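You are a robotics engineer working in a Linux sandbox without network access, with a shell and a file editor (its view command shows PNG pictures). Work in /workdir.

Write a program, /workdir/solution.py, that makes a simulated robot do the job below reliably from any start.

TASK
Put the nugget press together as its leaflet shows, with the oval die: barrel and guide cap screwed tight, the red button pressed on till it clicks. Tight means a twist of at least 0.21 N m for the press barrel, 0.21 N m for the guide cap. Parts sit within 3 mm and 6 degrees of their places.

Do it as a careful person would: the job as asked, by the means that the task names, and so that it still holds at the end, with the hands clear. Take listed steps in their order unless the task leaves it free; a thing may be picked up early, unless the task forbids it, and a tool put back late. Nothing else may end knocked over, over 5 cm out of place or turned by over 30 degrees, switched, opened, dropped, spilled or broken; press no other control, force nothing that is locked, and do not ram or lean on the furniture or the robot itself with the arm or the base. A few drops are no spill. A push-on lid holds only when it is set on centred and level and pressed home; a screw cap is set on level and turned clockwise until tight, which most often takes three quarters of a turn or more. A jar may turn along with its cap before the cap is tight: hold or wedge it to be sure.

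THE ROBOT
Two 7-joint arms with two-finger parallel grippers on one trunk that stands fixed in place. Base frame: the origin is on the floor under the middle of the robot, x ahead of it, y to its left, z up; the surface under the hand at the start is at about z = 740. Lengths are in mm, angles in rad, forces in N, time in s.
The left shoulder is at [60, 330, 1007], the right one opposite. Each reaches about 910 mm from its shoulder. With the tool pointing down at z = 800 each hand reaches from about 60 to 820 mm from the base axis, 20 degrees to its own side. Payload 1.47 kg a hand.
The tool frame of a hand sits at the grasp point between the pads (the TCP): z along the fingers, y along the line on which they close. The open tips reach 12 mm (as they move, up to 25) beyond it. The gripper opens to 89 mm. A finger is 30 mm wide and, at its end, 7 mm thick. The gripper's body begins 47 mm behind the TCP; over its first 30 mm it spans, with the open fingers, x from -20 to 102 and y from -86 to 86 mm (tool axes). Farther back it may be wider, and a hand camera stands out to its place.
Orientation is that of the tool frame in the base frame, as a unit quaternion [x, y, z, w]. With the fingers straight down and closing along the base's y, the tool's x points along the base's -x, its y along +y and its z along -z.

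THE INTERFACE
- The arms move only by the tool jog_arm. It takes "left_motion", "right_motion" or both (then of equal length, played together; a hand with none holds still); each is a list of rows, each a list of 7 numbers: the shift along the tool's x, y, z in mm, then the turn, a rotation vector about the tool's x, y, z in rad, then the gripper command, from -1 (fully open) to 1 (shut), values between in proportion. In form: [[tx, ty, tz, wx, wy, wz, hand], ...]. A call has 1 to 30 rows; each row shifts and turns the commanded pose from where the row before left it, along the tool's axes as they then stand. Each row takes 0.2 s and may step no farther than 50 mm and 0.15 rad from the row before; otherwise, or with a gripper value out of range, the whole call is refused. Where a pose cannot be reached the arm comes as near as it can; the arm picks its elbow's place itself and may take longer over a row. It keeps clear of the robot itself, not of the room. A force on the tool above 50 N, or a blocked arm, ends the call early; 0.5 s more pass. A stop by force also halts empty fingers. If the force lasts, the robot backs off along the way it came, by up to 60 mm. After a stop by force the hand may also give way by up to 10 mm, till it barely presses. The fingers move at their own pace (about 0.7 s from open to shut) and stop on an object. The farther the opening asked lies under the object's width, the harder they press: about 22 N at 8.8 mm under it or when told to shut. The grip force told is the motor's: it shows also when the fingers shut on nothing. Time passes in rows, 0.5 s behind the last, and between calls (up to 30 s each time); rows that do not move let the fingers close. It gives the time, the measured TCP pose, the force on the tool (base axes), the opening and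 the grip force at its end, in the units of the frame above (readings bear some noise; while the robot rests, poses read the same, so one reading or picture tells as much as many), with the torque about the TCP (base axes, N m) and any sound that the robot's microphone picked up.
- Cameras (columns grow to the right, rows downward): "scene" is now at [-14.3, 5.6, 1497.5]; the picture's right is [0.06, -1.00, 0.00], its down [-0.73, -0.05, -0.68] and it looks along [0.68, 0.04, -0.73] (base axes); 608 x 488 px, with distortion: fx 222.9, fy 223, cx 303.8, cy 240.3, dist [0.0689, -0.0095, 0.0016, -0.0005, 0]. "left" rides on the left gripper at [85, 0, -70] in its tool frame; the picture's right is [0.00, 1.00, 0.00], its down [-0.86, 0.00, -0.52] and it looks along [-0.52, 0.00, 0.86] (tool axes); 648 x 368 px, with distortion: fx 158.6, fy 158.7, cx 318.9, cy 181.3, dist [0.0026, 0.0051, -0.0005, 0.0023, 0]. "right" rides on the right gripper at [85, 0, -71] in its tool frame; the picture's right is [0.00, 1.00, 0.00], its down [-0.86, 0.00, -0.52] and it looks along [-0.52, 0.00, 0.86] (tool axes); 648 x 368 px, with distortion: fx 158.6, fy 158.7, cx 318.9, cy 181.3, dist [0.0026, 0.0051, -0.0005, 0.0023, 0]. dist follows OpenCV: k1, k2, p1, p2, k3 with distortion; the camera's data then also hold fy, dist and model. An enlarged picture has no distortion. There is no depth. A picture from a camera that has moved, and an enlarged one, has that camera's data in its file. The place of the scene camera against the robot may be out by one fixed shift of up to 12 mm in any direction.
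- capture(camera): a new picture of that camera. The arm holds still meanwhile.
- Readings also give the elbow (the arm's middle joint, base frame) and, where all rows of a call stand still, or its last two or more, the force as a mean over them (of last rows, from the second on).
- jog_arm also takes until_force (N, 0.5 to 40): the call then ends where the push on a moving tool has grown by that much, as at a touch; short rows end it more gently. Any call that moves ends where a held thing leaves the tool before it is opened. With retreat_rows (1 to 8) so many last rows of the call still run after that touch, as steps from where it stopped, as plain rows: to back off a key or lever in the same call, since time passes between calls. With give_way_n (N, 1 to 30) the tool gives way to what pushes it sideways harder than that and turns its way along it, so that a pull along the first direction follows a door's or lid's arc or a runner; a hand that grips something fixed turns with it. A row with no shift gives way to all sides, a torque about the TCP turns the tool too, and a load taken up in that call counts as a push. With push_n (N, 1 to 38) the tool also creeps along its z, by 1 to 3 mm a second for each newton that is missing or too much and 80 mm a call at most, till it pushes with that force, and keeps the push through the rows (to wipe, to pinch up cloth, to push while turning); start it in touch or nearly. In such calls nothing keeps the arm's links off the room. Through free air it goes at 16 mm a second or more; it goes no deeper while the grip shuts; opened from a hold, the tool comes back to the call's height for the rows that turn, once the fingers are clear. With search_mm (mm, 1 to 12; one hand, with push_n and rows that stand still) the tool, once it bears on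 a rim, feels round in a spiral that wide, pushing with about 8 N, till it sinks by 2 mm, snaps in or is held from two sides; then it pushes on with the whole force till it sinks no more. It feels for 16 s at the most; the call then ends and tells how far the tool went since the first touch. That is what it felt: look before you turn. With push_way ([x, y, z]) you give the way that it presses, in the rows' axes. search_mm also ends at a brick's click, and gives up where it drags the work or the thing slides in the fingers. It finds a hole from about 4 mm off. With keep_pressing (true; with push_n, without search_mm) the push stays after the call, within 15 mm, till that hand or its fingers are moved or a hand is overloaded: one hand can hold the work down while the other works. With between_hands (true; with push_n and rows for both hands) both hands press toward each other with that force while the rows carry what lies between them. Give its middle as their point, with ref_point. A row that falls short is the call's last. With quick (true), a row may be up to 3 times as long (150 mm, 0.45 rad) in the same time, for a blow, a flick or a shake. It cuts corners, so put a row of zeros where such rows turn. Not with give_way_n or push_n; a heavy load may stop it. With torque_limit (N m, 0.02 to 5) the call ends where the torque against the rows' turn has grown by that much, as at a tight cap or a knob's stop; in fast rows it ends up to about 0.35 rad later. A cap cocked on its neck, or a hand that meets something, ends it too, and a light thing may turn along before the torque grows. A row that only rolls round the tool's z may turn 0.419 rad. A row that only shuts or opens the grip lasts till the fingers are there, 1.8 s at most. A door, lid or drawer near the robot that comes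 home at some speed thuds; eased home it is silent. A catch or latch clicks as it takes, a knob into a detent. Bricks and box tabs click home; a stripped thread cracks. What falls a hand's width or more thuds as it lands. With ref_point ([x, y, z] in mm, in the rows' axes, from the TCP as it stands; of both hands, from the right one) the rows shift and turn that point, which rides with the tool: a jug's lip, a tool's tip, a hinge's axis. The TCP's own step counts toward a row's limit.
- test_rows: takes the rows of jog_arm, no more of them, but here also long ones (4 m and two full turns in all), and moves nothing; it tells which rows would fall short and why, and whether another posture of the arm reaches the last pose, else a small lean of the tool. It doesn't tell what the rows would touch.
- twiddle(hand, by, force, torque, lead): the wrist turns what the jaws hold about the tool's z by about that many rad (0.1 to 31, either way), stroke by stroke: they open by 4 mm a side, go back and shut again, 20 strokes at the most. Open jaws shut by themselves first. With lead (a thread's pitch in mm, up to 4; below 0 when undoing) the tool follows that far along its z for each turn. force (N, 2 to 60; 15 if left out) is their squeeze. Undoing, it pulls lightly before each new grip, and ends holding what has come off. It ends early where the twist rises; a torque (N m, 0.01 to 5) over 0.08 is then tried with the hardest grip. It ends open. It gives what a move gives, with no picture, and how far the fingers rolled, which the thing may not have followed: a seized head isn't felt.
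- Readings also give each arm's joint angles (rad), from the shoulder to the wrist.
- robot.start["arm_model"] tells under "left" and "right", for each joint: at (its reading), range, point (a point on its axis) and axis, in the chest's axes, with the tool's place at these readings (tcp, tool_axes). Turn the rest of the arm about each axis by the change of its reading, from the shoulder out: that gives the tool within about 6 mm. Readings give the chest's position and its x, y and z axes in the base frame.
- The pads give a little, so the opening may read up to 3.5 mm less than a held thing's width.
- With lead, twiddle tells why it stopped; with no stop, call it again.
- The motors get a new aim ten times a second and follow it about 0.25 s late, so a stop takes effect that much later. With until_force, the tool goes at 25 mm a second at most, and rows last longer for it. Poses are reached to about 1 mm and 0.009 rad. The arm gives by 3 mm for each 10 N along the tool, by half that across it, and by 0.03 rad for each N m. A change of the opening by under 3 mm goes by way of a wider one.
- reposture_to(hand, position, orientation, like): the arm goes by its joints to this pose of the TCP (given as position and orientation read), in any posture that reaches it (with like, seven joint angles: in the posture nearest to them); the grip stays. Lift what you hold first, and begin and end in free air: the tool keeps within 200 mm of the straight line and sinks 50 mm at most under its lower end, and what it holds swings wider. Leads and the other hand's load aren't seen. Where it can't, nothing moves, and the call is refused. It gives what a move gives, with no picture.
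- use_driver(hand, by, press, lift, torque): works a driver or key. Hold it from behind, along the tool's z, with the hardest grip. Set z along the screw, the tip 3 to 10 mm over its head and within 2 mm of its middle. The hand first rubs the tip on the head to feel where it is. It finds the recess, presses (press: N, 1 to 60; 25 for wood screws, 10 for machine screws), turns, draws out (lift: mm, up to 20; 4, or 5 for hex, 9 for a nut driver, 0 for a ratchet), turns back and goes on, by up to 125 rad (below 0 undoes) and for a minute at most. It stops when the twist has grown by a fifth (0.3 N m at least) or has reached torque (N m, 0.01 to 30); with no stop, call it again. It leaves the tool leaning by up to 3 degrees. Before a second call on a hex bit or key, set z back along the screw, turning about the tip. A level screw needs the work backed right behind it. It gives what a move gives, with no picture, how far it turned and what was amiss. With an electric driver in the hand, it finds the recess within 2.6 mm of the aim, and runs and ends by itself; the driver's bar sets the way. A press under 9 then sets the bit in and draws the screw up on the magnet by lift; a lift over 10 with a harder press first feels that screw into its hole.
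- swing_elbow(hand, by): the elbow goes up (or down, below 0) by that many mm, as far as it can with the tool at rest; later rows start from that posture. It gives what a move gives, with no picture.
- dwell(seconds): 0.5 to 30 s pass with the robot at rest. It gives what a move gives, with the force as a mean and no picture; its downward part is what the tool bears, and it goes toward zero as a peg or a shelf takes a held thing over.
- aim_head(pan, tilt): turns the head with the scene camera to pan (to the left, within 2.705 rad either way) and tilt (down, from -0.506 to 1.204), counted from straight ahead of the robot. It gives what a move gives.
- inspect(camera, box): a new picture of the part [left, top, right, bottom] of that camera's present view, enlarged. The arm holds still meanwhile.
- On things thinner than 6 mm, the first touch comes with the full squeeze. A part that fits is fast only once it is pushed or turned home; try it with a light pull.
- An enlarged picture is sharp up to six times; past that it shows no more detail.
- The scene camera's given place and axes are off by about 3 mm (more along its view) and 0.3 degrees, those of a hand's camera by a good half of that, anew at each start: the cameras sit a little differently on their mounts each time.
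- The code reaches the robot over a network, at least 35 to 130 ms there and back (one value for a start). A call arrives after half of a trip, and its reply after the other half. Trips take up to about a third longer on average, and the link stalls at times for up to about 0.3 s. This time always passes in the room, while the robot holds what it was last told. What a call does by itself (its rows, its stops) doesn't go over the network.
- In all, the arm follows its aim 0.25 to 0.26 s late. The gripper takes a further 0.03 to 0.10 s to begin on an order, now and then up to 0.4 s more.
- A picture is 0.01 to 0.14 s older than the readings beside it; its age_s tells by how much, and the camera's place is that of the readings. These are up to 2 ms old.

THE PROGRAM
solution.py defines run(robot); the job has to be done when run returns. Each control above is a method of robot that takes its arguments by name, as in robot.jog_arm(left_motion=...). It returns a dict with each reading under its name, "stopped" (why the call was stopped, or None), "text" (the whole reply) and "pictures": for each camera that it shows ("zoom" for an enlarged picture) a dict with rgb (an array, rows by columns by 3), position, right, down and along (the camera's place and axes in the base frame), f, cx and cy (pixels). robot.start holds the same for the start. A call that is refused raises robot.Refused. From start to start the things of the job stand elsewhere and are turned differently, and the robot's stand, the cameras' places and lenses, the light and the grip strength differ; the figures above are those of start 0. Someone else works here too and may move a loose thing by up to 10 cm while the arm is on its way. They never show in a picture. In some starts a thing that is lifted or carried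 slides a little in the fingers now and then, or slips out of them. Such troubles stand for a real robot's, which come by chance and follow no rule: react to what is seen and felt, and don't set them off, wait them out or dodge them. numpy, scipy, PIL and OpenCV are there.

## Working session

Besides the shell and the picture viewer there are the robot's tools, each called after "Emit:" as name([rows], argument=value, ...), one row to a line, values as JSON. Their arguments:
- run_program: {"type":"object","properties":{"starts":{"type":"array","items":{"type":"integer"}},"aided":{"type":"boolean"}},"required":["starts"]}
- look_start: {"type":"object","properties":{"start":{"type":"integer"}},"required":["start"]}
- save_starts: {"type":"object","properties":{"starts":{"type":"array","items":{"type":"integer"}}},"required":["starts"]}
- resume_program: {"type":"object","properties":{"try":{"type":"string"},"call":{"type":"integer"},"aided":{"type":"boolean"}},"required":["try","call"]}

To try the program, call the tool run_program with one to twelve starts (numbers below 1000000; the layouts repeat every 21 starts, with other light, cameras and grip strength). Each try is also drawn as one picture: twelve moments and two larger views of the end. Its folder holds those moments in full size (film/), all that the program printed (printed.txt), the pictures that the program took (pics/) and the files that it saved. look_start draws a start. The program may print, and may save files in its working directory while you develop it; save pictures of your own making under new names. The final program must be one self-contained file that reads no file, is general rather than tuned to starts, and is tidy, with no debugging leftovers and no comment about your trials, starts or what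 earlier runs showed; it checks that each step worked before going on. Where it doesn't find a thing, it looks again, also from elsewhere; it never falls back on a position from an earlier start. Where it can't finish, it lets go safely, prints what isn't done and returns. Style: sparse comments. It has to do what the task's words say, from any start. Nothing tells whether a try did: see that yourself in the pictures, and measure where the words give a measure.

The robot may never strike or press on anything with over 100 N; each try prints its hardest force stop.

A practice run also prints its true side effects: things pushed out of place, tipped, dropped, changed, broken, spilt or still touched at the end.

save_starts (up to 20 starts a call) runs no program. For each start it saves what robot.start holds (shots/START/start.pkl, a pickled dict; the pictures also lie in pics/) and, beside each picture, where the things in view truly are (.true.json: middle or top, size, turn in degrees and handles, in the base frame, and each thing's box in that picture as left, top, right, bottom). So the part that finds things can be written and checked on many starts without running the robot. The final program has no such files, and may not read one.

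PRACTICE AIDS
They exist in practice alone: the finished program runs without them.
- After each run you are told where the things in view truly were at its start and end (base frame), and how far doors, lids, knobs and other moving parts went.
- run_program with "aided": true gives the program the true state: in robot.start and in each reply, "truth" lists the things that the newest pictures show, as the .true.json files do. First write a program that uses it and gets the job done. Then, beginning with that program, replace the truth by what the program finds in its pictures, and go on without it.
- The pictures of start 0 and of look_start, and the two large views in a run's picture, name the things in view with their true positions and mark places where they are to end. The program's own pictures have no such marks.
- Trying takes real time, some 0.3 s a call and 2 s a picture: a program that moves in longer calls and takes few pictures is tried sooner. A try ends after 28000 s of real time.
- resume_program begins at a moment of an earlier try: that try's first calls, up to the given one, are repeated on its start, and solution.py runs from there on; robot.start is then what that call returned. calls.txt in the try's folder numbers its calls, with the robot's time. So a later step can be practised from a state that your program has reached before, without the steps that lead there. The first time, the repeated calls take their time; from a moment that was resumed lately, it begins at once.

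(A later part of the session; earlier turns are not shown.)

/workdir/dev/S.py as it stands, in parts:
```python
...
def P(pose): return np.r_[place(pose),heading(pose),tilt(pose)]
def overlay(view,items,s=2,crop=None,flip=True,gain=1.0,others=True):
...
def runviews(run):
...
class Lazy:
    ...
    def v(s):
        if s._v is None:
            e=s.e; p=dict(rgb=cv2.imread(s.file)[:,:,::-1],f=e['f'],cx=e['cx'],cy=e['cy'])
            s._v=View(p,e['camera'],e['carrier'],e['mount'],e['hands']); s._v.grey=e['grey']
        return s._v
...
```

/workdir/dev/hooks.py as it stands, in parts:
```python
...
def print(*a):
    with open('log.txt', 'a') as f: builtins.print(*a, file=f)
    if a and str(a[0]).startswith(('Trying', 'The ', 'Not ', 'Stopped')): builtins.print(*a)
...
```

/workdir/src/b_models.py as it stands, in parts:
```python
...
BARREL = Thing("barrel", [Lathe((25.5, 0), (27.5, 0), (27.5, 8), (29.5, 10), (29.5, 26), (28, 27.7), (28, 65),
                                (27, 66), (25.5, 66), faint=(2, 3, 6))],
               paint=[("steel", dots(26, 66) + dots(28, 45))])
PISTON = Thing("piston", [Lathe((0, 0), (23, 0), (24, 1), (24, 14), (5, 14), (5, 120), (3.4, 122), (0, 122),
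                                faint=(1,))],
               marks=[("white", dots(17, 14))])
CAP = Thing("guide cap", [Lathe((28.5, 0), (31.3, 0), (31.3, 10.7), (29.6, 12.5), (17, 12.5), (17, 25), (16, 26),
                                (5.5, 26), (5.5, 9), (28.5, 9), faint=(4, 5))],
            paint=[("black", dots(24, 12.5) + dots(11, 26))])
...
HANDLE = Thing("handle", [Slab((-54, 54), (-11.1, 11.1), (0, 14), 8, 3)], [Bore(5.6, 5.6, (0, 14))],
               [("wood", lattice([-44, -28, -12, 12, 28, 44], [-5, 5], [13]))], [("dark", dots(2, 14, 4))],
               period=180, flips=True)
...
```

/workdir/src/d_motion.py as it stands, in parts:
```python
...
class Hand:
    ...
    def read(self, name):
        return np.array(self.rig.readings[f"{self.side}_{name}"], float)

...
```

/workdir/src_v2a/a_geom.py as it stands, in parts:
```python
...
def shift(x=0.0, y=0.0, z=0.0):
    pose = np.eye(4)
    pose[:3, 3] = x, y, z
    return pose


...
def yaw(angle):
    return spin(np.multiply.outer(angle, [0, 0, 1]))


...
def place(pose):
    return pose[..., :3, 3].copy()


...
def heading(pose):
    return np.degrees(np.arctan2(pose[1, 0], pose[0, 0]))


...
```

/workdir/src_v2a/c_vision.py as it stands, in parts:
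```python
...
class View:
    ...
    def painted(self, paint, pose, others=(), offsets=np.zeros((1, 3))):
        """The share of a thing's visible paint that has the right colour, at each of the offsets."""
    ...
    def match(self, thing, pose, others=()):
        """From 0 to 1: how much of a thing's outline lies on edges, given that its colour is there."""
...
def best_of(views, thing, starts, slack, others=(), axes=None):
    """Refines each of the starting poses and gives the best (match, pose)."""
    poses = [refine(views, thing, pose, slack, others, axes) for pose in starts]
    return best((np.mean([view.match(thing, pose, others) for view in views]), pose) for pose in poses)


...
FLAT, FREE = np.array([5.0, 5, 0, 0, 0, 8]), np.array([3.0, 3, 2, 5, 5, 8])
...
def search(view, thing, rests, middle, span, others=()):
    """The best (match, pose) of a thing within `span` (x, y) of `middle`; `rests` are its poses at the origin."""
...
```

```bash
cd /workdir; for s in 12 13; do echo == $s; dev/lg 024_start$s 170 | grep -v "lowered\|^survey\|  options\|no way"; grep -c "no way" runs/024_start$s/log.txt; done | grep -v "      true" 
```

```text
== 12
   drops [('pan', 0.5), ('piston', 0.6)]
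stand 0.59 [721.3 -23.1 740.    0.4   0. ] [148. 140. 127.]
leaflet 0.16 [83.2  0.8  1.  -0.1 60. ] cpu 10
calibrated [723.1 -19.7 740.   -0.    0. ] [0.76, 0.75, 0.51, 0.77, 0.72, 0.7, 0.84, 0.72] cpu 68
catch pan [46] cpu 68 115.0
  plan catch pan right 28 az/lean [(-4, 30), (0, 30)] [723.6 -19.7 754.   -0.    0. ] cpu 75
  track catch pan 0.64 [ 743.9 -151.4  740.    -2.7    0. ]
  track catch pan 0.71 [ 744.1 -151.4  740.    -2.6    0. ]
   DROP catch pan [ 639.2 -119.7  781.    -1.3    0.1]
TROUBLE [72] [('right', array([549.6, -92.9, 813.4,  -0.6, 150. ]), 0.2)]
Trying again: the catch pan slipped from the fingers (test).
catch pan [72] cpu 78 161.0
  standing 0.27 [729.7 287.3 740.   20.9   0. ] cpu 94
  suspects [(0.42, [633.0, -122.0, 754.0, -14.0, 21.0]), (0.28, [633.0, -122.0, 753.0, -13.0, 21.0]), (0.27, [730.0, 287.0, 740.0, 21.0, 0.0]), (0.18, [613.0, -120.0, 764
  examine catch pan 0.57 [ 632.7 -122.1  753.4  -13.8   20.6] [89] cpu 216
  plan catch pan left 28 az/lean [(-14, 9), (0, 30)] [723.6 -19.7 754.   -0.    0. ] cpu 217
  track catch pan 0.66 [ 633.3 -122.   753.4  -13.5   20.6]
  track catch pan 0.61 [ 633.3 -122.2  753.4  -13.5   20.6]
  held 0.79 [624.2 -19.8 760.3  -0.3   0.1] was [624.  -19.6 760.3  -0.    0.2]
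  slid [723.1 -19.7 754.9   0.1   0.5] [-0.5  0.8 -0.5]
  examine catch pan 0.57 [723.1 -20.4 752.9  -0.    0.5] [135] cpu 244
oval die [135] cpu 244 300.5
  plan oval die left 52.5 az/lean [(7, 25), (-20, 25)] [723.1 -19.7 803.  -90.    0. ] cpu 253
  track oval die 0.83 [584.6 104.9 754.5 -63.2   0. ]
  track oval die 0.78 [584.3 104.6 754.5 -63.2   0. ]
  held 0.87 [723.6 -19.9 818.4 -90.4   1.3] was [723.3 -19.4 817.9 -89.7   0.3]
  examine oval die 0.79 [723.2 -19.5 790.5  90.3   1.1] [182] cpu 257
barrel [182] cpu 257 398.8
  plan barrel right 55.5 az/lean [(50, 30), (60, 30)] [723.1 -19.7 802.  -60.    0. ] cpu 265
  track barrel 0.66 [706.4  98.7 740.   -0.1   0. ]
  track barrel 0.53 [706.5  98.8 740.   -0.1   0. ]
  held 0.68 [722.3 -19.4 822.1   9.7   0.2] was [722.1 -19.8 821.5   9.7   0.2]
  tight after 727
  examine barrel 0.62 [723.2 -20.  796.5  -0.    0.2] [305] cpu 273
piston [305] cpu 273 645.2
  plan piston left 9.5 az/lean [(-20, 30), (-20, 30)] [723.1 -19.7 796.   -0.    0. ] cpu 280
  track piston 0.76 [673.7 181.6 740.   -0.    0. ]
  track piston 0.73 [673.9 181.6 740.   -0.1   0. ]
   DROP piston [700.1  74.3 822.   -0.    0.1]
TROUBLE [333] [('left', array([704. ,  57.5, 961.9, -19.8, 150.1]), 0.0)]
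Trying again: the piston slipped from the fingers (test).
piston [333] cpu 284 695.5
  standing 0.18 [629.9 284.4 740.   -0.    0. ] cpu 292
  suspects [(0.4, [687.0, 114.0, 759.0, 73.0, 90.0]), (0.39, [666.0, 109.0, 783.0, 98.0, 105.0]), (0.39, [686.0, 114.0, 760.0, 72.0, 89.0]), (0.39, [685.0, 114.0, 760.0, 
  examine piston 0.58 [683.5 113.3 764.4  75.2  93. ] [351] cpu 324
  removals 700 15 [5.5, 5.5, 5.5, 5.6, 5.6] cpu 332
  plan piston left 9.5 az/lean [(-18, 63), (90, -30)] [703.2 120.3 739.  -90.    0. ] cpu 332
  track piston 0.75 [683.8 112.9 764.4 -17.5  93. ]
  track piston 0.45 [688.8 111.2 764.4 -17.4  93. ]
  set down [703.2 121.  735.3 -89.8   0.3] [ 0.8 -0.5 -1.3]
  examine piston 0.73 [703.8 121.5 740.2 -83.7   0.2] [387] cpu 338
piston [387] cpu 338 828.5
  plan piston left 9.5 az/lean [(-14, 30), (-10, 30)] [723.1 -19.7 796.  -80.    0. ] cpu 347
  track piston 0.81 [703.1 121.2 740.2 -83.2   0.2]
  track piston 0.75 [703.3 121.  740.2 -82.2   0.2]
  held 0.47 [724.  -20.1 877.7 -79.9   0.4] was [724.  -20.1 877.6 -79.9   0.3]
  slid? 0.54 [724.  -19.9 880.1 -79.9   2.8]
  examine piston 0.62 [722.9 -19.5 796.1  -0.1   0.2] [441] cpu 355
guide cap [441] cpu 355 927.6
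  plan guide cap right 62.5 az/lean [(40, 35), (60, 35)] [723.1 -19.7 859.  -50.    0. ] cpu 363
  track guide cap 0.73 [584.3 -98.4 740.   -0.    0. ]
  track guide cap 0.68 [584.3 -98.6 740.   -0.1   0. ]
  held 0.68 [723.4 -21.1 933.7  19.8   0.2] was [723.6 -21.1 933.9  19.8   0.3]
  tight after 718
  examine guide cap 0.64 [723.  -19.9 853.4  -0.    0.4] [548] cpu 384
sleeve [548] cpu 384 1153.4
  plan sleeve right 19 az/lean [(30, 35), (30, 35)] [723.1 -19.7 879.   -0.    0. ] cpu 390
  track sleeve 0.76 [512.5 -21.  740.   -0.    0. ]
  track sleeve 0.76 [512.5 -21.  740.    0.    0. ]
  held 0.86 [723.1 -19.4 933.3  -0.    0.3] was [722.8 -19.7 933.8   0.    0. ]
  examine sleeve 0.84 [722.9 -19.9 879.6  -0.    0.3] [593] cpu 394
handle [593] cpu 394 1243.8
  plan handle right 22 az/lean [(12, 42), (90, 42)] [723.1 -19.7 893.   90.    0. ] cpu 398
  track handle 0.73 [ 679.8 -259.8  740.    12.2    0. ]
  track handle 0.73 [ 679.7 -259.9  740.    12.1    0. ]
  held 0.64 [722.3 -19.  934.6  90.    0.2] was [722.4 -19.1 935.   90.    0.1]
  slid? 0.7 [722.3 -19.  934.6  90.    0.2]
  examine handle 0.75 [723.4 -19.9 894.6  90.2   0.8] [639] cpu 403
button [639] cpu 403 1317.9
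  plan button left 21 az/lean [(-60, 35), (-70, 35)] [723.1 -19.7 908.  -10.    0. ] cpu 409
  track button 0.78 [ 539.4 -174.1  740.    -0.     0. ]
  track button 0.81 [ 539.4 -173.8  740.     0.     0. ]
  held 0.79 [723.7 -19.2 935.4  -9.7   0.3] was [724.  -19.  934.8  -9.7   0.2]
   #678 heard snap
  examine button 0.81 [723.7 -20.3 907.5  -0.    0.2] [690] cpu 413
  examine catch pan 0.56 [723.4 -21.3 753.6   0.3   1.4] [698] cpu 445
  examine handle 0.67 [724.3 -19.7 893.7  90.3   2.4] [706] cpu 447
The press is put together.
3
== 13
   drops [('die', 0.4), ('cap', 0.5)]
stand 0.61 [732.3  31.3 740.   -1.5   0. ] [137. 139. 133.]
leaflet 0.13 [ 87.7 -11.2   1.    1.7  60. ] cpu 11
calibrated [723.   30.2 740.    0.1   0. ] [0.76, 0.69, 0.74, 0.71, 0.58, 0.73, 0.89, 0.81] cpu 67
catch pan [46] cpu 67 113.4
  plan catch pan right 28 az/lean [(1, 30), (0, 30)] [723.5  30.2 754.    0.1   0. ] cpu 74
  track catch pan 0.77 [703.1 -95.3 740.    1.3   0. ]
  track catch pan 0.75 [703.2 -95.3 740.    1.3   0. ]
  held 0.82 [622.7  30.7 760.6  -0.2   0.5] was [622.7  31.  760.   -0.1   0.3]
  slid [724.2  30.2 756.1  -0.2   0.2] [ 0.   0.6 -1.2]
  examine catch pan 0.65 [723.9  29.7 754.   -0.4   1.2] [95] cpu 79
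oval die [95] cpu 79 197.2
  plan oval die right 52.5 az/lean [(66, 25), (40, 25)] [723.   30.2 803.  -89.9   0. ] cpu 86
  track oval die 0.75 [596.5 153.  754.5 -68.    0. ]
  track oval die 0.76 [596.2 153.  754.5 -67.4   0. ]
   DROP oval die [616.9 121.5 769.5 -75.5   0. ]
TROUBLE [125] [('right', array([637.2,  96.7, 810.9,  47.4, 155. ]), 0.0)]
Trying again: the oval die slipped from the fingers (test).
oval die [125] cpu 89 248.2
  standing 0.36 [590.7 136.5 754.5 -83.3   0. ] cpu 102
  suspects [(0.65, [602.0, 138.0, 757.0, 111.0, 2.0]), (0.62, [601.0, 137.0, 759.0, 101.0, 4.0]), (0.54, [600.0, 137.0, 760.0, 92.0, 9.0]), (0.48, [596.0, 136.0, 776.0, 1
  examine oval die 0.77 [607.7 137.1 755.  105.4   1.5] [143] cpu 172
  plan oval die right 52.5 az/lean [(25, 26), (10, 25)] [723.   30.2 803.   90.1   0. ] cpu 173
  track oval die 0.71 [607.4 136.7 755.  106.1   1.5]
  track oval die 0.73 [607.5 136.7 755.  105.8   1.5]
  held 0.88 [722.6  30.7 819.5  89.6   1.6] was [723.   30.8 819.7  90.3   0.3]
  examine oval die 0.83 [723.2  30.3 790.2  86.1   1.3] [187] cpu 178
barrel [187] cpu 178 375.6
  plan barrel left 55.5 az/lean [(0, 30), (10, 30)] [723.   30.2 802.  -59.9   0. ] cpu 186
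  track barrel 0.55 [691.2 150.5 740.    0.1   0. ]
  track barrel 0.45 [691.3 150.6 740.    0.1   0. ]
  held 0.55 [722.8  30.5 821.1   9.9   0.4] was [722.4  30.5 820.4   9.9   0.2]
  slid? 0.61 [722.8  30.5 821.1   9.9   0.4]
  tight after 726
  examine barrel 0.65 [722.8  31.1 796.8   0.1   0.8] [309] cpu 199
piston [309] cpu 199 618.0
  plan piston left 9.5 az/lean [(-20, 30), (-20, 30)] [723.   30.2 796.    0.1   0. ] cpu 205
  track piston 0.82 [726.9 241.3 740.   -0.    0. ]
  track piston 0.67 [726.7 241.6 740.   -0.    0. ]
  held 0.4 [723.5  28.4 878.2  -0.1   0.1] was [723.   28.6 878.   -0.1   0.1]
  slid? 0.47 [724.2  28.7 883.2  -0.2   0.7]
  examine piston 0.59 [722.3  30.3 796.3   0.    0.4] [360] cpu 214
guide cap [360] cpu 214 705.5
  plan guide cap right 62.5 az/lean [(30, 35), (60, 35)] [723.   30.2 859.  -39.9   0. ] cpu 221
  track guide cap 0.81 [ 683.8 -188.7  740.    -0.     0. ]
  track guide cap 0.78 [ 683.6 -188.9  740.     0.1    0. ]
   DROP guide cap [697.9 -83.  806.9  30.1   0. ]
TROUBLE [390] [('right', array([701.8, -67.4, 868.3,  60.3, 145.2]), 0.0)]
Trying again: the guide cap slipped from the fingers (test).
guide cap [390] cpu 225 759.3
  standing 0.67 [ 683.1 -136.5  740.     0.     0. ] cpu 231
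  examine guide cap 0.79 [ 683.4 -132.6  740.2    8.7    0.2] [408] cpu 234
  plan guide cap left 62.5 az/lean [(-21, 35), (10, 35)] [723.   30.2 859.  -29.9   0. ] cpu 238
  track guide cap 0.63 [ 683.1 -133.   740.2    8.6    0.2]
  track guide cap 0.7 [ 683.3 -133.   740.2    8.4    0.2]
  held 0.67 [722.2  29.8 932.2  40.    0.2] was [722.4  29.9 932.6  40.    0.3]
  tight after 720
  examine guide cap 0.61 [723.   30.3 853.6   0.    0.3] [527] cpu 264
sleeve [527] cpu 264 1025.9
  plan sleeve right 19 az/lean [(50, 35), (50, 35)] [723.   30.2 879.    0.1   0. ] cpu 269
  track sleeve 0.77 [ 812. -234.  740.   -0.    0.]
  track sleeve 0.8 [ 812.1 -233.9  740.    -0.     0. ]
  held 0.88 [722.7  30.5 934.2  -0.    0.2] was [722.5  30.4 934.4  -0.    0. ]
  examine sleeve 0.84 [723.   31.1 879.2   0.1   0.1] [572] cpu 274
handle [572] cpu 274 1121.1
  plan handle right 22 az/lean [(35, 56), (90, 56)] [723.   30.2 893.   90.1   0. ] cpu 277
  track handle 0.75 [576.3  36.6 740.   34.9   0. ]
  track handle 0.72 [576.1  36.4 740.   35.    0. ]
  held 0.69 [723.6  30.  933.5  89.7   0.6] was [723.6  29.7 933.5  89.6   0.1]
  examine handle 0.72 [722.9  29.8 893.4  90.3   0.7] [622] cpu 280
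button [622] cpu 280 1197.3
  plan button left 21 az/lean [(-60, 35), (-60, 35)] [723.   30.2 908.    0.1   0. ] cpu 285
  track button 0.75 [ 618.8 -195.1  740.     0.     0. ]
  track button 0.79 [ 618.7 -195.   740.     0.     0. ]
  held 0.8 [722.6  29.4 933.    0.    0.3] was [722.7  29.4 933.4   0.    0. ]
   #660 heard snap
  examine button 0.79 [723.5  30.2 908.4   0.1   0.5] [672] cpu 288
  examine catch pan 0.51 [723.7  29.9 754.8   0.1   1.5] [680] cpu 333
  examine handle 0.7 [723.3  30.3 894.2  90.3   1. ] [688] cpu 334
The press is put together.
0
```

```bash
cd /workdir; for s in 14 15; do echo == $s; dev/lg 024_start$s 170 | grep -v "lowered\|^survey\|  options\|no way\|  track"; grep -c "no way" runs/024_start$s/log.txt; done | grep -v "      true" 
```

```text
== 14
   drops [('barrel', 0.4), ('sleeve', 0.5)]
stand 0.73 [732.1 -72.  740.   -0.4   0. ] [129. 125. 115.]
leaflet 0.19 [85.9  6.7  1.   0.8 60. ] cpu 9
calibrated [723.1 -69.6 740.   -0.    0. ] [0.77, 0.63, 0.8, 0.7, 0.79, 0.75, 0.86, 0.77] cpu 65
catch pan [46] cpu 65 113.2
  removals 2730 15 [2.0, 2.1, 2.1, 2.1, 2.1] cpu 96
  plan barrel right 55.5 az/lean [(30, 30), (0, 30)] [ 613.  -289.5  740.   -30.     0. ] cpu 97
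  set down [ 614.1 -289.7  740.1  -29.7    0.4] [ 0.2 -0.1 -2.6]
  examine barrel 0.68 [ 613.8 -289.1  740.5  -32.4    0.1] [84] cpu 110
catch pan [84] cpu 110 203.1
  removals 83 15 [3.0, 3.2, 3.4, 3.4, 3.6] cpu 125
  plan catch pan right 28 az/lean [(0, 0), (0, 0)] [ 746.5 -209.6  740.     0.     0. ] cpu 125
  set down [ 746.1 -208.8  740.2   -0.2    0.2] [ 0.4  0.5 -0.7]
  examine catch pan 0.74 [ 746.3 -208.9  740.1   -0.3    0.5] [129] cpu 133
catch pan [129] cpu 133 288.3
  plan catch pan right 28 az/lean [(0, 22), (0, 22)] [723.6 -69.6 754.   -0.    0. ] cpu 140
  held 0.59 [622.7 -71.3 759.3  -0.3   0.7] was [622.6 -71.  759.4  -0.    0.2]
  slid? 0.65 [622.7 -71.3 759.3  -0.3   0.7]
  slid [723.8 -68.5 755.8  -0.2   0.2] [ 0.   0.5 -0.4]
  examine catch pan 0.62 [723.3 -69.5 754.6  -0.2   1.3] [179] cpu 146
oval die [179] cpu 146 378.4
  plan oval die right 52.5 az/lean [(58, 25), (40, 25)] [723.1 -69.6 803.  -90.    0. ] cpu 154
  held 0.85 [723.1 -70.  820.8 -90.4   0.4] was [722.8 -70.1 819.9 -90.1   0.2]
  examine oval die 0.83 [722.9 -69.8 790.6  86.7   1.2] [225] cpu 158
barrel [225] cpu 158 450.9
  plan barrel right 55.5 az/lean [(18, 30), (50, 30)] [723.1 -69.6 802.  -70.    0. ] cpu 167
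   DROP barrel [ 684.  -257.9  755.   -22.9    0.1]
TROUBLE [257] [('right', array([ 695.1, -221.6,  814.6,   31.2,  150.1]), 0.0)]
Trying again: the barrel slipped from the fingers (test).
barrel [257] cpu 172 505.8
  standing 0.64 [ 663.7 -269.   740.     0.     0. ] cpu 184
  examine barrel 0.71 [ 666.7 -267.4  740.8   -0.     0.5] [275] cpu 189
  plan barrel right 55.5 az/lean [(20, 30), (40, 30)] [723.1 -69.6 802.  -50.    0. ] cpu 191
  held 0.69 [723.8 -67.2 820.4  19.5   0.3] was [724.  -67.1 820.4  19.5   0.3]
  tight after 740
  examine barrel 0.72 [723.  -69.7 796.8  -0.    0.2] [403] cpu 200
piston [403] cpu 200 787.0
  plan piston right 9.5 az/lean [(30, 30), (30, 30)] [723.1 -69.6 796.   -0.    0. ] cpu 206
  held 0.47 [721.  -70.2 876.6   0.1   0.1] was [720.9 -70.1 876.6   0.1   0. ]
  slid? 0.53 [721.  -70.2 876.6   0.1   0.1]
  examine piston 0.62 [722.9 -69.7 796.4  -0.    0.2] [446] cpu 215
guide cap [446] cpu 215 863.5
  plan guide cap right 62.5 az/lean [(30, 35), (50, 35)] [723.1 -69.6 859.  -50.    0. ] cpu 221
  held 0.73 [722.6 -69.8 934.   20.3   0.2] was [722.4 -70.1 934.   20.3   0.1]
  tight after 729
  examine guide cap 0.73 [723.1 -69.6 853.5  -0.    0.2] [560] cpu 227
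sleeve [560] cpu 227 1091.1
  plan sleeve right 19 az/lean [(20, 35), (20, 35)] [723.1 -69.6 879.   -0.    0. ] cpu 233
   DROP sleeve [ 696.3 -170.4  813.2   -0.     0. ]
TROUBLE [591] [('right', array([ 697.4, -154.7,  879.7,   20.3,  144.6]), 0.1)]
Trying again: the sleeve slipped from the fingers (test).
sleeve [591] cpu 236 1140.3
  standing 0.35 [ 693.1 -173.7  740.    -0.     0. ] cpu 239
  suspects [(0.69, [697.0, -179.0, 748.0, 23.0, 93.0]), (0.66, [690.0, -165.0, 750.0, 22.0, 90.0]), (0.58, [683.0, -174.0, 747.0, -8.0, 53.0]), (0.51, [678.0, -173.0, 753
  examine sleeve 0.76 [ 697.9 -177.8  749.5   23.5   90.9] [609] cpu 254
  removals 68 15 [5.1, 5.3, 6.4, 6.5, 6.7] cpu 261
  plan sleeve right 19 az/lean [(-67, -9), (0, 74)] [ 692.3 -199.5  741.     0.     6. ] cpu 261
  set down [ 692.2 -199.7  748.7    0.     6.3] [-0.4 -0.9  3.4]
  examine sleeve 0.83 [ 685.7 -200.8  740.    18.8    0.8] [651] cpu 267
sleeve [651] cpu 267 1255.4
  plan sleeve right 19 az/lean [(9, 34), (10, 35)] [723.1 -69.6 879.   20.    0. ] cpu 272
  held 0.88 [722.8 -70.3 933.6  19.6   0.8] was [722.5 -70.3 933.8  19.6   0.2]
  examine sleeve 0.88 [722.9 -70.5 879.2  -0.    0.2] [702] cpu 276
handle [702] cpu 276 1339.0
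  plan handle right 22 az/lean [(16, 42), (90, 42)] [723.1 -69.6 893.   90.    0. ] cpu 279
  held 0.68 [722.7 -68.5 933.4  90.    0.4] was [722.7 -68.4 933.8  90.    0.2]
  examine handle 0.75 [722.7 -69.4 894.2  89.9   0.8] [748] cpu 283
button [748] cpu 283 1409.1
  plan button left 21 az/lean [(-60, 35), (-60, 35)] [723.1 -69.6 908.   -0.    0. ] cpu 289
  held 0.8 [720.4 -69.2 935.    0.    0.2] was [720.4 -69.3 935.1   0.    0. ]
   #784 heard snap
  examine button 0.81 [723.7 -69.2 908.2  -0.    0.2] [796] cpu 293
  examine catch pan 0.56 [723.5 -70.7 754.8  -0.    1.4] [804] cpu 322
  examine handle 0.76 [723.5 -69.8 894.3  90.4   1.5] [812] cpu 324
The press is put together.
0
== 15
   drops [('die', 0.75), ('cap', 0.8)]
stand 0.76 [734.2  24.4 740.    0.6   0. ] [131.5 132.  126. ]
leaflet 0.18 [84.7 -1.8  1.  -0.2 60. ] cpu 11
calibrated [722.9  30.2 740.    0.1   0. ] [0.6, 0.73, 0.81, 0.71, 0.67, 0.75, 0.85, 0.79] cpu 66
catch pan [46] cpu 66 115.2
  removals 1559 15 [0.8, 0.9, 0.9, 0.9, 0.9] cpu 93
  plan guide cap right 62.5 az/lean [(30, 35), (30, 34)] [ 562.9 -100.1  740.5   -0.     1. ] cpu 93
  set down [562.9 -99.4 739.9  -0.2   1.2] [-0.9 -0.3  0.6]
  examine guide cap 0.7 [563.3 -98.8 740.1   7.    0.3] [80] cpu 101
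catch pan [80] cpu 101 197.3
  plan catch pan right 28 az/lean [(4, 30), (0, 30)] [723.4  30.2 754.    0.1   0. ] cpu 107
  held 0.81 [623.1  30.4 761.2   0.2   0.6] was [623.2  30.1 760.9   0.2   0.2]
  slid [724.   31.7 756.2   0.1   0.3] [ 0.8  0.3 -1. ]
  examine catch pan 0.52 [724.   30.5 752.8   0.1   0.4] [127] cpu 136
oval die [127] cpu 136 285.0
  plan oval die left 52.5 az/lean [(11, 25), (-20, 25)] [722.9  30.2 803.  -89.9   0. ] cpu 142
   DROP oval die [683.5  70.  819.  -88.7   0. ]
TROUBLE [162] [('left', array([712.2,  42.5, 845.6, -19.7, 155.1]), 0.0)]
Trying again: the oval die slipped from the fingers (test).
oval die [162] cpu 145 367.3
  standing 0.43 [660.3 111.8 754.5 -64.7   0. ] cpu 160
  suspects [(0.8, [669.0, 112.0, 746.0, 77.0, 18.0]), (0.58, [662.0, 112.0, 753.0, 84.0, 17.0]), (0.48, [601.0, 176.0, 760.0, 105.0, 49.0]), (0.48, [663.0, 112.0, 752.0, 
  examine oval die 0.81 [668.2 111.8 748.7  78.1  18.9] [180] cpu 299
  plan oval die left 52.5 az/lean [(-22, 40), (-10, 32)] [722.9  30.2 803.   90.1   0. ] cpu 300
  held 0.89 [722.4  29.7 820.   90.3   1.2] was [722.4  30.  819.8  90.    0.2]
  examine oval die 0.73 [722.9  29.6 790.4  89.9   1.3] [223] cpu 304
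barrel [223] cpu 304 491.9
  plan barrel left 55.5 az/lean [(20, 30), (10, 30)] [722.9  30.2 802.  -79.9   0. ] cpu 310
  held 0.58 [723.9  30.7 819.8  -9.8   0.5] was [723.6  30.7 819.3  -9.7   0.3]
  slid? 0.64 [723.9  30.7 819.8  -9.8   0.5]
  tight after 730
  examine barrel 0.57 [723.3  30.9 796.6   0.    0.4] [348] cpu 337
piston [348] cpu 337 744.8
  plan piston left 9.5 az/lean [(-20, 30), (-20, 30)] [722.9  30.2 796.    0.1   0. ] cpu 343
  held 0.49 [723.2  29.9 877.2  -0.    0.1] was [722.7  30.2 876.9  -0.    0. ]
  slid? 0.55 [723.2  29.9 877.2  -0.    0.1]
  examine piston 0.58 [722.6  30.8 795.9   0.1   0.3] [395] cpu 351
guide cap [395] cpu 351 842.9
  plan guide cap right 62.5 az/lean [(47, 35), (60, 35)] [722.9  30.2 859.  -49.9   0. ] cpu 358
   DROP guide cap [709.1 -24.7 929.8  20.1   0. ]
TROUBLE [429] [('right', array([717.8,  11.8, 959.5,  60.2, 145.1]), 0.0)]
Trying again: the guide cap slipped from the fingers (test).
guide cap [429] cpu 361 905.5
  standing 0.35 [693.  339.8 740.    0.    0. ] cpu 367
  suspects [(0.44, [653.0, -191.0, 767.0, 178.0, 180.0]), (0.44, [654.0, -192.0, 765.0, -70.0, 174.0]), (0.43, [656.0, -192.0, 765.0, 178.0, 180.0]), (0.35, [631.0, -183.
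  examine guide cap 0.68 [ 655.3 -190.   765.8  178.5  178.6] [447] cpu 406
  removals 842 15 [10.8, 10.8, 11.1, 11.1, 11.5] cpu 419
  plan guide cap right 62.5 az/lean [(-61, -39), (0, 82)] [ 652.1 -119.8  767.1  -73.    58. ] cpu 419
  set down [ 652.7 -120.3  779.3  -72.8   57.8] [ 0.8  0.  -0.7]
  examine guide cap 0.14 [ 622.6 -122.   766.7  163.9  132.7] [482] cpu 487
guide cap [482] cpu 487 1039.2
  standing 0.75 [ 612.7 -122.8  740.    -0.     0. ] cpu 492
  examine guide cap 0.72 [ 613.7 -121.2  740.1   11.9    0.2] [497] cpu 496
  plan guide cap left 62.5 az/lean [(-28, 35), (10, 35)] [722.9  30.2 859.  -19.9   0. ] cpu 499
  held 0.67 [722.3  29.4 935.1  49.9   0.2] was [722.2  29.6 935.1  49.9   0.2]
  tight after 724
  examine guide cap 0.48 [722.9  30.2 853.8   0.1   0.4] [612] cpu 679
sleeve [612] cpu 679 1336.7
  plan sleeve right 19 az/lean [(20, 35), (20, 35)] [722.9  30.2 879.    0.1   0. ] cpu 683
  held 0.79 [724.5  30.2 932.7   0.    0.2] was [724.2  30.2 932.8   0.    0. ]
  examine sleeve 0.82 [723.1  30.4 879.8   0.1   0.2] [655] cpu 687
handle [655] cpu 687 1435.7
  plan handle right 22 az/lean [(6, 56), (90, 56)] [722.9  30.2 893.   90.1   0. ] cpu 689
  held 0.72 [722.6  31.  933.9  89.9   0.3] was [722.7  31.1 933.9  89.8   0.5]
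  examine handle 0.69 [722.9  31.  893.9  90.3   0.5] [703] cpu 707
button [703] cpu 707 1508.5
  plan button left 21 az/lean [(-60, 35), (-70, 35)] [722.9  30.2 908.   -9.9   0. ] cpu 712
TROUBLE [718] [('left', array([ 545. , -197.7,  808.2,  -59.9,  145. ]), 43.2)]
Trying again: the button is not where it was.
button [718] cpu 712 1548.6
  standing 0.84 [ 640.6 -183.7  740.     0.     0. ] cpu 714
  examine button 0.85 [ 641.  -181.6  740.5    0.     0.3] [736] cpu 716
  plan button right 21 az/lean [(30, 35), (60, 35)] [722.9  30.2 908.   30.1   0. ] cpu 719
  held 0.82 [723.8  29.1 934.5  30.1   0.3] was [723.8  29.1 935.1  30.1   0.3]
   #769 heard snap
  examine button 0.78 [722.4  30.5 907.7   0.1   0.2] [781] cpu 722
  examine catch pan 0.5 [723.6  30.  753.3   0.3   1.4] [789] cpu 754
  examine handle 0.66 [723.4  29.9 893.1  90.2   2.1] [797] cpu 755
The press is put together.
0
```

```bash
cd /workdir; cat > /tmp/v.py <<'E'
exec(open('/workdir/dev/S.py').read())
Ls=runviews('024_start15')
ims=[]
for l in [l for l in Ls if 600<l.n<=612]:
    st=l.e['poses']['stand']; others=[(t,p) for t,p in l.things if t is not CAP]
    pose=st@shift(z=113)
    m,p=best_of([l.v],CAP,[pose],[1,1,1,1,1,1],others); print(l.n,m,P(p),l.v.painted(CAP.paint,p,others),l.v.grey)
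    ims.append(overlay(l.v,[(CAP,p)]+[o for o in others if o[0] is PISTON],2,(640,520)))
Ls=runviews('024_start13')
for l in [l for l in Ls if 187<l.n<=230 and l.camera!='scene'][:2]:
    pose=l.e['poses']['barrel']; others=[(t,p) for t,p in l.things if t is not BARREL]
    m,p=best_of([l.v],BARREL,[pose],FLAT,others); print(l.n,m,P(p),l.v.painted(BARREL.paint,p,others),l.v.grey)
    ims.append(overlay(l.v,[(BARREL,p)],2,(640,520)))
cv2.imwrite('/tmp/m.png',np.vstack([np.hstack(ims[:2]),np.hstack(ims[2:4])]))
E
python /tmp/v.py
```

```text
608 0.5731353759765625 [722.6   30.27 853.01   0.06   0.18] [1.] [137. 129. 115.]
612 0.6794960498809814 [723.61  29.95 852.58   0.06   0.03] [1.] [137. 129. 115.]
201 0.259150892496109 [689.08 152.45 740.    -0.03   0.  ] [0.9] [154. 150. 143.]
208 0.45033565163612366 [691.27 150.59 740.     0.08   0.  ] [0.91] [154. 150. 143.]
```

View /tmp/m.png

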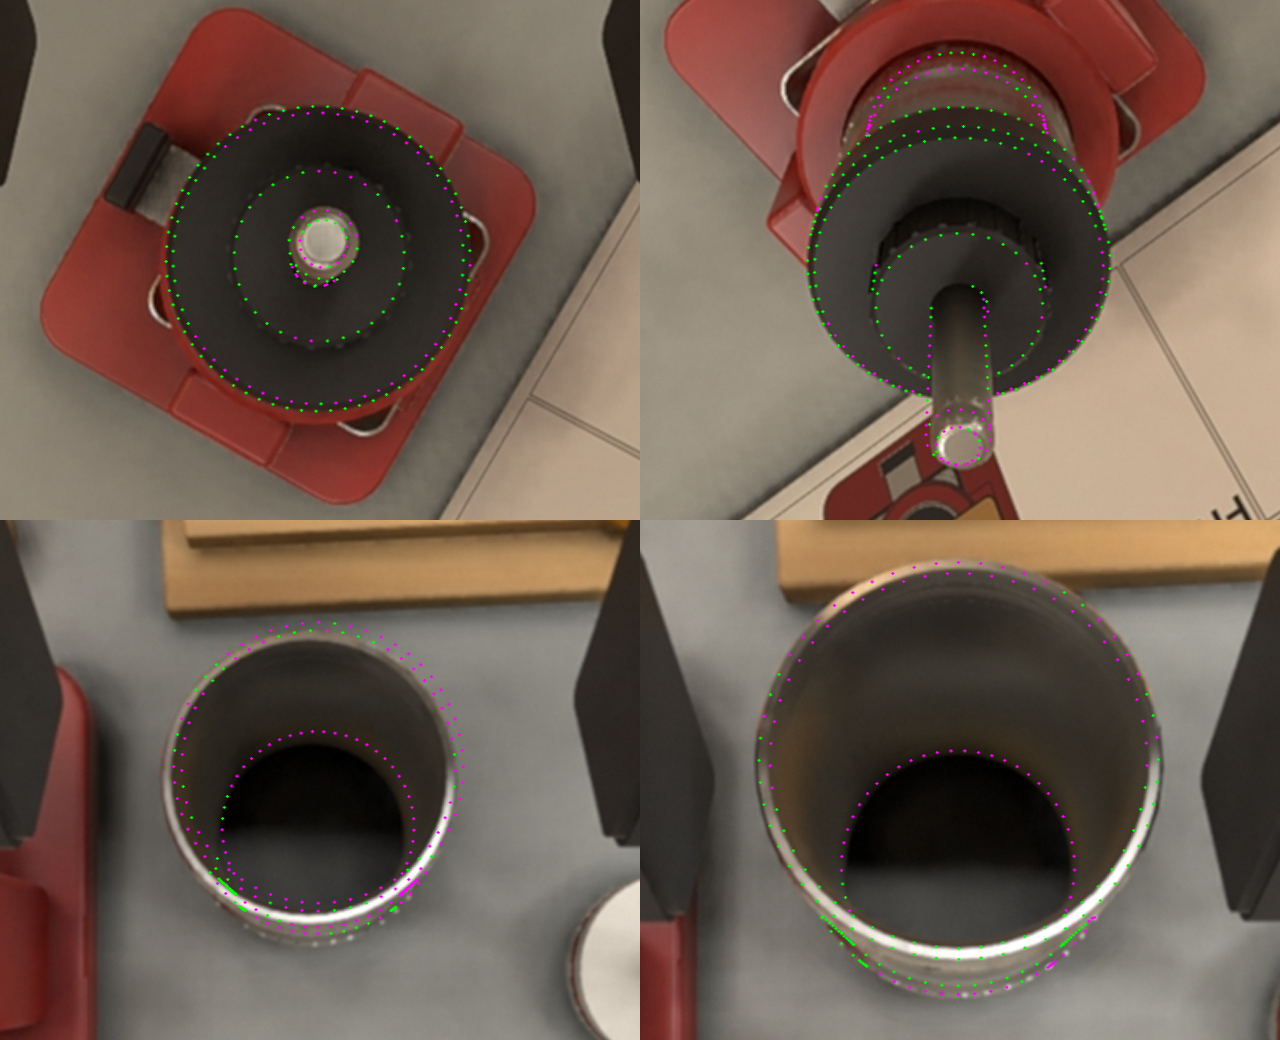

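```bash
cd /workdir; cat > dev/margins.py <<'E'
import re,glob,sys,collections,numpy as np
runs=sys.argv[1:]
D=collections.defaultdict(list)
for f in sorted(g for r in runs for g in glob.glob(f'/workdir/runs/{r}*/log.txt')):
    L=open(f).read().split('\n')
    for i,l in enumerate(L):
        m=re.match(r'\s*(track|examine|survey) ([a-z ]+?) ([\d.]+) (\[[^\]]*\]|False)',l) or re.match(r'\s*(held)()? ([\d.]+) (\[[^\]]*\])',l)
        if not m: continue
        name=m[2]
        if m[1]=='held':
            name=[re.match(r'\s*plan ([a-z ]+?) (left|right)',x)[1] for x in L[:i] if x.startswith('  plan')][-1]
        bad=any(x.startswith('TROUBLE') for x in L[i+1:i+3])
        D[(m[1],name)].append((float(m[3]),bad,f.split('/')[-2]))
for k in sorted(D):
    v=sorted(D[k]); good=[x for x in v if not x[1]]
    print(k,len(v),'low:',[(x[0],x[2].replace('_start','/')) for x in good[:4]],'med',good[len(good)//2][0] if good else None,'| trouble:',[x[0] for x in v if x[1]][-8:])
E
python dev/margins.py 020 021 023 024
```

```text
('examine', 'barrel') 16 low: [(0.48, '020/8'), (0.57, '024/15'), (0.62, '024/12'), (0.64, '020/11')] med 0.68 | trouble: []
('examine', 'button') 23 low: [(0.71, '021/1'), (0.73, '021/1'), (0.75, '021/1'), (0.76, '021/1')] med 0.81 | trouble: []
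('examine', 'catch pan') 24 low: [(0.49, '020/11'), (0.5, '024/15'), (0.51, '024/13'), (0.52, '024/15')] med 0.57 | trouble: []
('examine', 'guide cap') 17 low: [(0.14, '024/15'), (0.48, '024/15'), (0.61, '020/1'), (0.61, '024/13')] med 0.68 | trouble: []
('examine', 'handle') 50 low: [(0.19, '023/1'), (0.29, '020/10'), (0.44, '020/4'), (0.54, '020/5')] med 0.68 | trouble: []
('examine', 'oval die') 12 low: [(0.68, '020/10'), (0.73, '024/15'), (0.75, '020/8'), (0.77, '024/13')] med 0.81 | trouble: []
('examine', 'piston') 12 low: [(0.58, '024/12'), (0.58, '024/15'), (0.59, '024/13'), (0.61, '020/4')] med 0.62 | trouble: []
('examine', 'sleeve') 12 low: [(0.76, '024/14'), (0.82, '020/8'), (0.82, '024/15'), (0.83, '024/14')] med 0.84 | trouble: []
('held', 'barrel') 10 low: [(0.51, '020/8'), (0.55, '024/13'), (0.58, '020/11'), (0.58, '024/15')] med 0.62 | trouble: []
('held', 'button') 11 low: [(0.79, '024/12'), (0.8, '020/11'), (0.8, '024/13'), (0.8, '024/14')] med 0.82 | trouble: []
('held', 'catch pan') 11 low: [(0.44, '020/4'), (0.59, '024/14'), (0.72, '020/10'), (0.73, '020/8')] med 0.77 | trouble: []
('held', 'guide cap') 10 low: [(0.67, '024/13'), (0.67, '024/15'), (0.68, '020/10'), (0.68, '024/12')] med 0.7 | trouble: []
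('held', 'handle') 58 low: [(0.3, '023/1'), (0.37, '020/5'), (0.57, '021/1'), (0.59, '020/4')] med 0.68 | trouble: []
('held', 'oval die') 10 low: [(0.83, '020/8'), (0.85, '020/11'), (0.85, '020/4'), (0.85, '020/5')] med 0.86 | trouble: []
('held', 'piston') 10 low: [(0.4, '024/13'), (0.45, '020/10'), (0.46, '020/5'), (0.47, '024/12')] med 0.48 | trouble: []
('held', 'sleeve') 10 low: [(0.79, '024/15'), (0.84, '020/11'), (0.86, '020/5'), (0.86, '024/12')] med 0.87 | trouble: []
('survey', 'barrel') 10 low: [(0.57, '024/13'), (0.6, '020/8'), (0.61, '020/1'), (0.62, '024/12')] med 0.65 | trouble: []
('survey', 'button') 10 low: [(0.81, '024/12'), (0.82, '020/10'), (0.83, '020/5'), (0.83, '020/8')] med 0.85 | trouble: []
('survey', 'catch pan') 10 low: [(0.5, '024/12'), (0.51, '020/1'), (0.52, '020/11'), (0.52, '024/14')] med 0.54 | trouble: []
('survey', 'die board') 10 low: [(0.41, '020/4'), (0.47, '020/8'), (0.5, '024/13'), (0.52, '020/1')] med 0.57 | trouble: []
('survey', 'guide cap') 10 low: [(0.59, '024/12'), (0.6, '024/13'), (0.68, '024/15'), (0.69, '020/8')] med 0.73 | trouble: []
('survey', 'handle') 12 low: [(0.39, '024/14'), (0.5, '024/15'), (0.63, '020/8'), (0.65, '020/11')] med 0.7 | trouble: []
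('survey', 'noodle die') 10 low: [(0.79, '024/12'), (0.81, '020/1'), (0.81, '020/11'), (0.81, '020/8')] med 0.84 | trouble: []
('survey', 'oval die') 10 low: [(0.74, '024/13'), (0.87, '020/5'), (0.87, '024/12'), (0.88, '020/10')] med 0.89 | trouble: []
('survey', 'piston') 11 low: [(0.56, '020/8'), (0.7, '020/1'), (0.72, '020/5'), (0.73, '024/14')] med 0.75 | trouble: []
('survey', 'sleeve') 11 low: [(0.68, '024/12'), (0.7, '020/5'), (0.73, '020/1'), (0.73, '020/10')] med 0.77 | trouble: []
('track', 'barrel') 32 low: [(0.42, '024/15'), (0.43, '020/5'), (0.45, '024/13'), (0.47, '020/8')] med 0.61 | trouble: []
('track', 'button') 42 low: [(0.65, '021/1'), (0.69, '021/1'), (0.72, '021/1'), (0.73, '021/1')] med 0.79 | trouble: [0.0, 0.0]
('track', 'catch pan') 24 low: [(0.47, '024/14'), (0.56, '024/14'), (0.57, '020/4'), (0.61, '024/12')] med 0.7 | trouble: []
('track', 'guide cap') 31 low: [(0.56, '024/15'), (0.56, '024/15'), (0.63, '024/13'), (0.68, '024/12')] med 0.75 | trouble: [0.0]
('track', 'handle') 62 low: [(0.52, '021/1'), (0.54, '021/1'), (0.54, '021/1'), (0.56, '021/1')] med 0.7 | trouble: []
('track', 'oval die') 24 low: [(0.61, '020/5'), (0.68, '024/15'), (0.69, '020/8'), (0.71, '020/10')] med 0.74 | trouble: []
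('track', 'piston') 24 low: [(0.45, '024/12'), (0.67, '024/13'), (0.73, '024/12'), (0.73, '024/14')] med 0.79 | trouble: []
('track', 'sleeve') 24 low: [(0.76, '020/10'), (0.76, '020/5'), (0.76, '020/8'), (0.76, '024/12')] med 0.78 | trouble: []
```

```bash
cd /workdir; grep -h "^survey" runs/024_start14/log.txt runs/024_start15/log.txt | cut -c1-120; cat > /tmp/v.py <<'E'
exec(open('/workdir/dev/S.py').read())
ims=[]
for run,pose in (('024_start14',shift(722,-306,740)@yaw(-163)),('024_start15',shift(724,-203,740)@yaw(-174))):
    Ls=runviews(run); l=Ls[2]
    st=l.e['poses']
    for dx in (0,):
        m,p=search(l.v,HANDLE,[shift(z=740)@yaw(heading(pose))],place(pose),(20,20),[]); print(run,l.n,m,P(p),l.v.painted(HANDLE.paint,p),l.v.painted(HANDLE.marks,p),l.v.grey)
        ims.append(overlay(l.v,[(HANDLE,p)],3,(640,520)))
    l=[l for l in Ls if l.camera=='scene'][4]
    m,p=search(l.v,HANDLE,[shift(z=740)@yaw(heading(pose))],place(pose),(20,20),[]); print(run,l.n,m,P(p),l.v.painted(HANDLE.paint,p),l.v.grey)
    ims.append(overlay(l.v,[(HANDLE,p)],3,(640,520)))
cv2.imwrite('/tmp/m.png',np.vstack([np.hstack(ims[:2]),np.hstack(ims[2:4])]))
E
python /tmp/v.py
```

```text
survey oval die 0.91 [637.7  54.7 754.5 -71.7   0. ] cpu 15
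survey noodle die 0.85 [641.4 141.5 754.5  -0.    0. ] cpu 16
survey die board 0.62 [639.1  97.5 740.   87.3   0. ] cpu 23
survey barrel 0.68 [588.5 -81.9 740.    0.    0. ] cpu 27
survey piston 0.73 [737.1  85.8 740.    0.    0. ] cpu 30
survey guide cap 0.76 [ 558.9 -183.7  740.     0.     0. ] cpu 34
survey catch pan 0.52 [ 741.2 -216.8  740.     0.4    0. ] cpu 42
survey sleeve 0.77 [ 642.9 -223.   740.    -0.     0. ] cpu 43
survey handle 0.75 [ 729.5 -310.7  740.    16.     0. ] cpu 47
survey button 0.85 [ 547.2 -270.3  740.    -0.     0. ] cpu 50
survey handle 0.39 [ 718.7 -309.2  740.    15.8    0. ] cpu 180
survey oval die 0.89 [604.2 175.1 754.5 -59.3   0. ] cpu 15
survey noodle die 0.86 [588.6 260.1 754.5  -0.    0. ] cpu 16
survey die board 0.68 [596.  217.3 740.  -79.9   0. ] cpu 23
survey barrel 0.65 [748.3 151.9 740.    0.    0. ] cpu 27
survey piston 0.73 [738.  238.9 740.    0.    0. ] cpu 30
survey guide cap 0.68 [580.4  -8.5 740.   -0.    0. ] cpu 34
survey catch pan 0.55 [ 754.7 -134.9  740.     3.8    0. ] cpu 44
survey sleeve 0.81 [ 653.9 -161.9  740.    -0.     0. ] cpu 45
survey handle 0.5 [ 738.  -211.6  740.     5.8    0. ] cpu 49
survey button 0.85 [ 558.9 -207.4  740.     0.     0. ] cpu 50
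survey sleeve 0.81 [ 603.8 -189.9  740.    -0.     0. ] cpu 364
024_start14 8 0.7544631361961365 [ 729.36 -310.78  740.   -163.9     0.  ] [1.] [1.] [129. 125. 115.]
024_start14 50 0.7383103370666504 [ 720.41 -308.37  740.   -163.88    0.  ] [1.] [129. 125. 115.]
024_start15 8 0.6103737950325012 [ 735.81 -211.9   740.   -173.85    0.  ] [1.] [1.] [131.5 132.  126. ]
024_start15 50 0.5909433960914612 [ 724.44 -205.98  740.   -174.05    0.  ] [1.] [131.5 132.  126. ]
```

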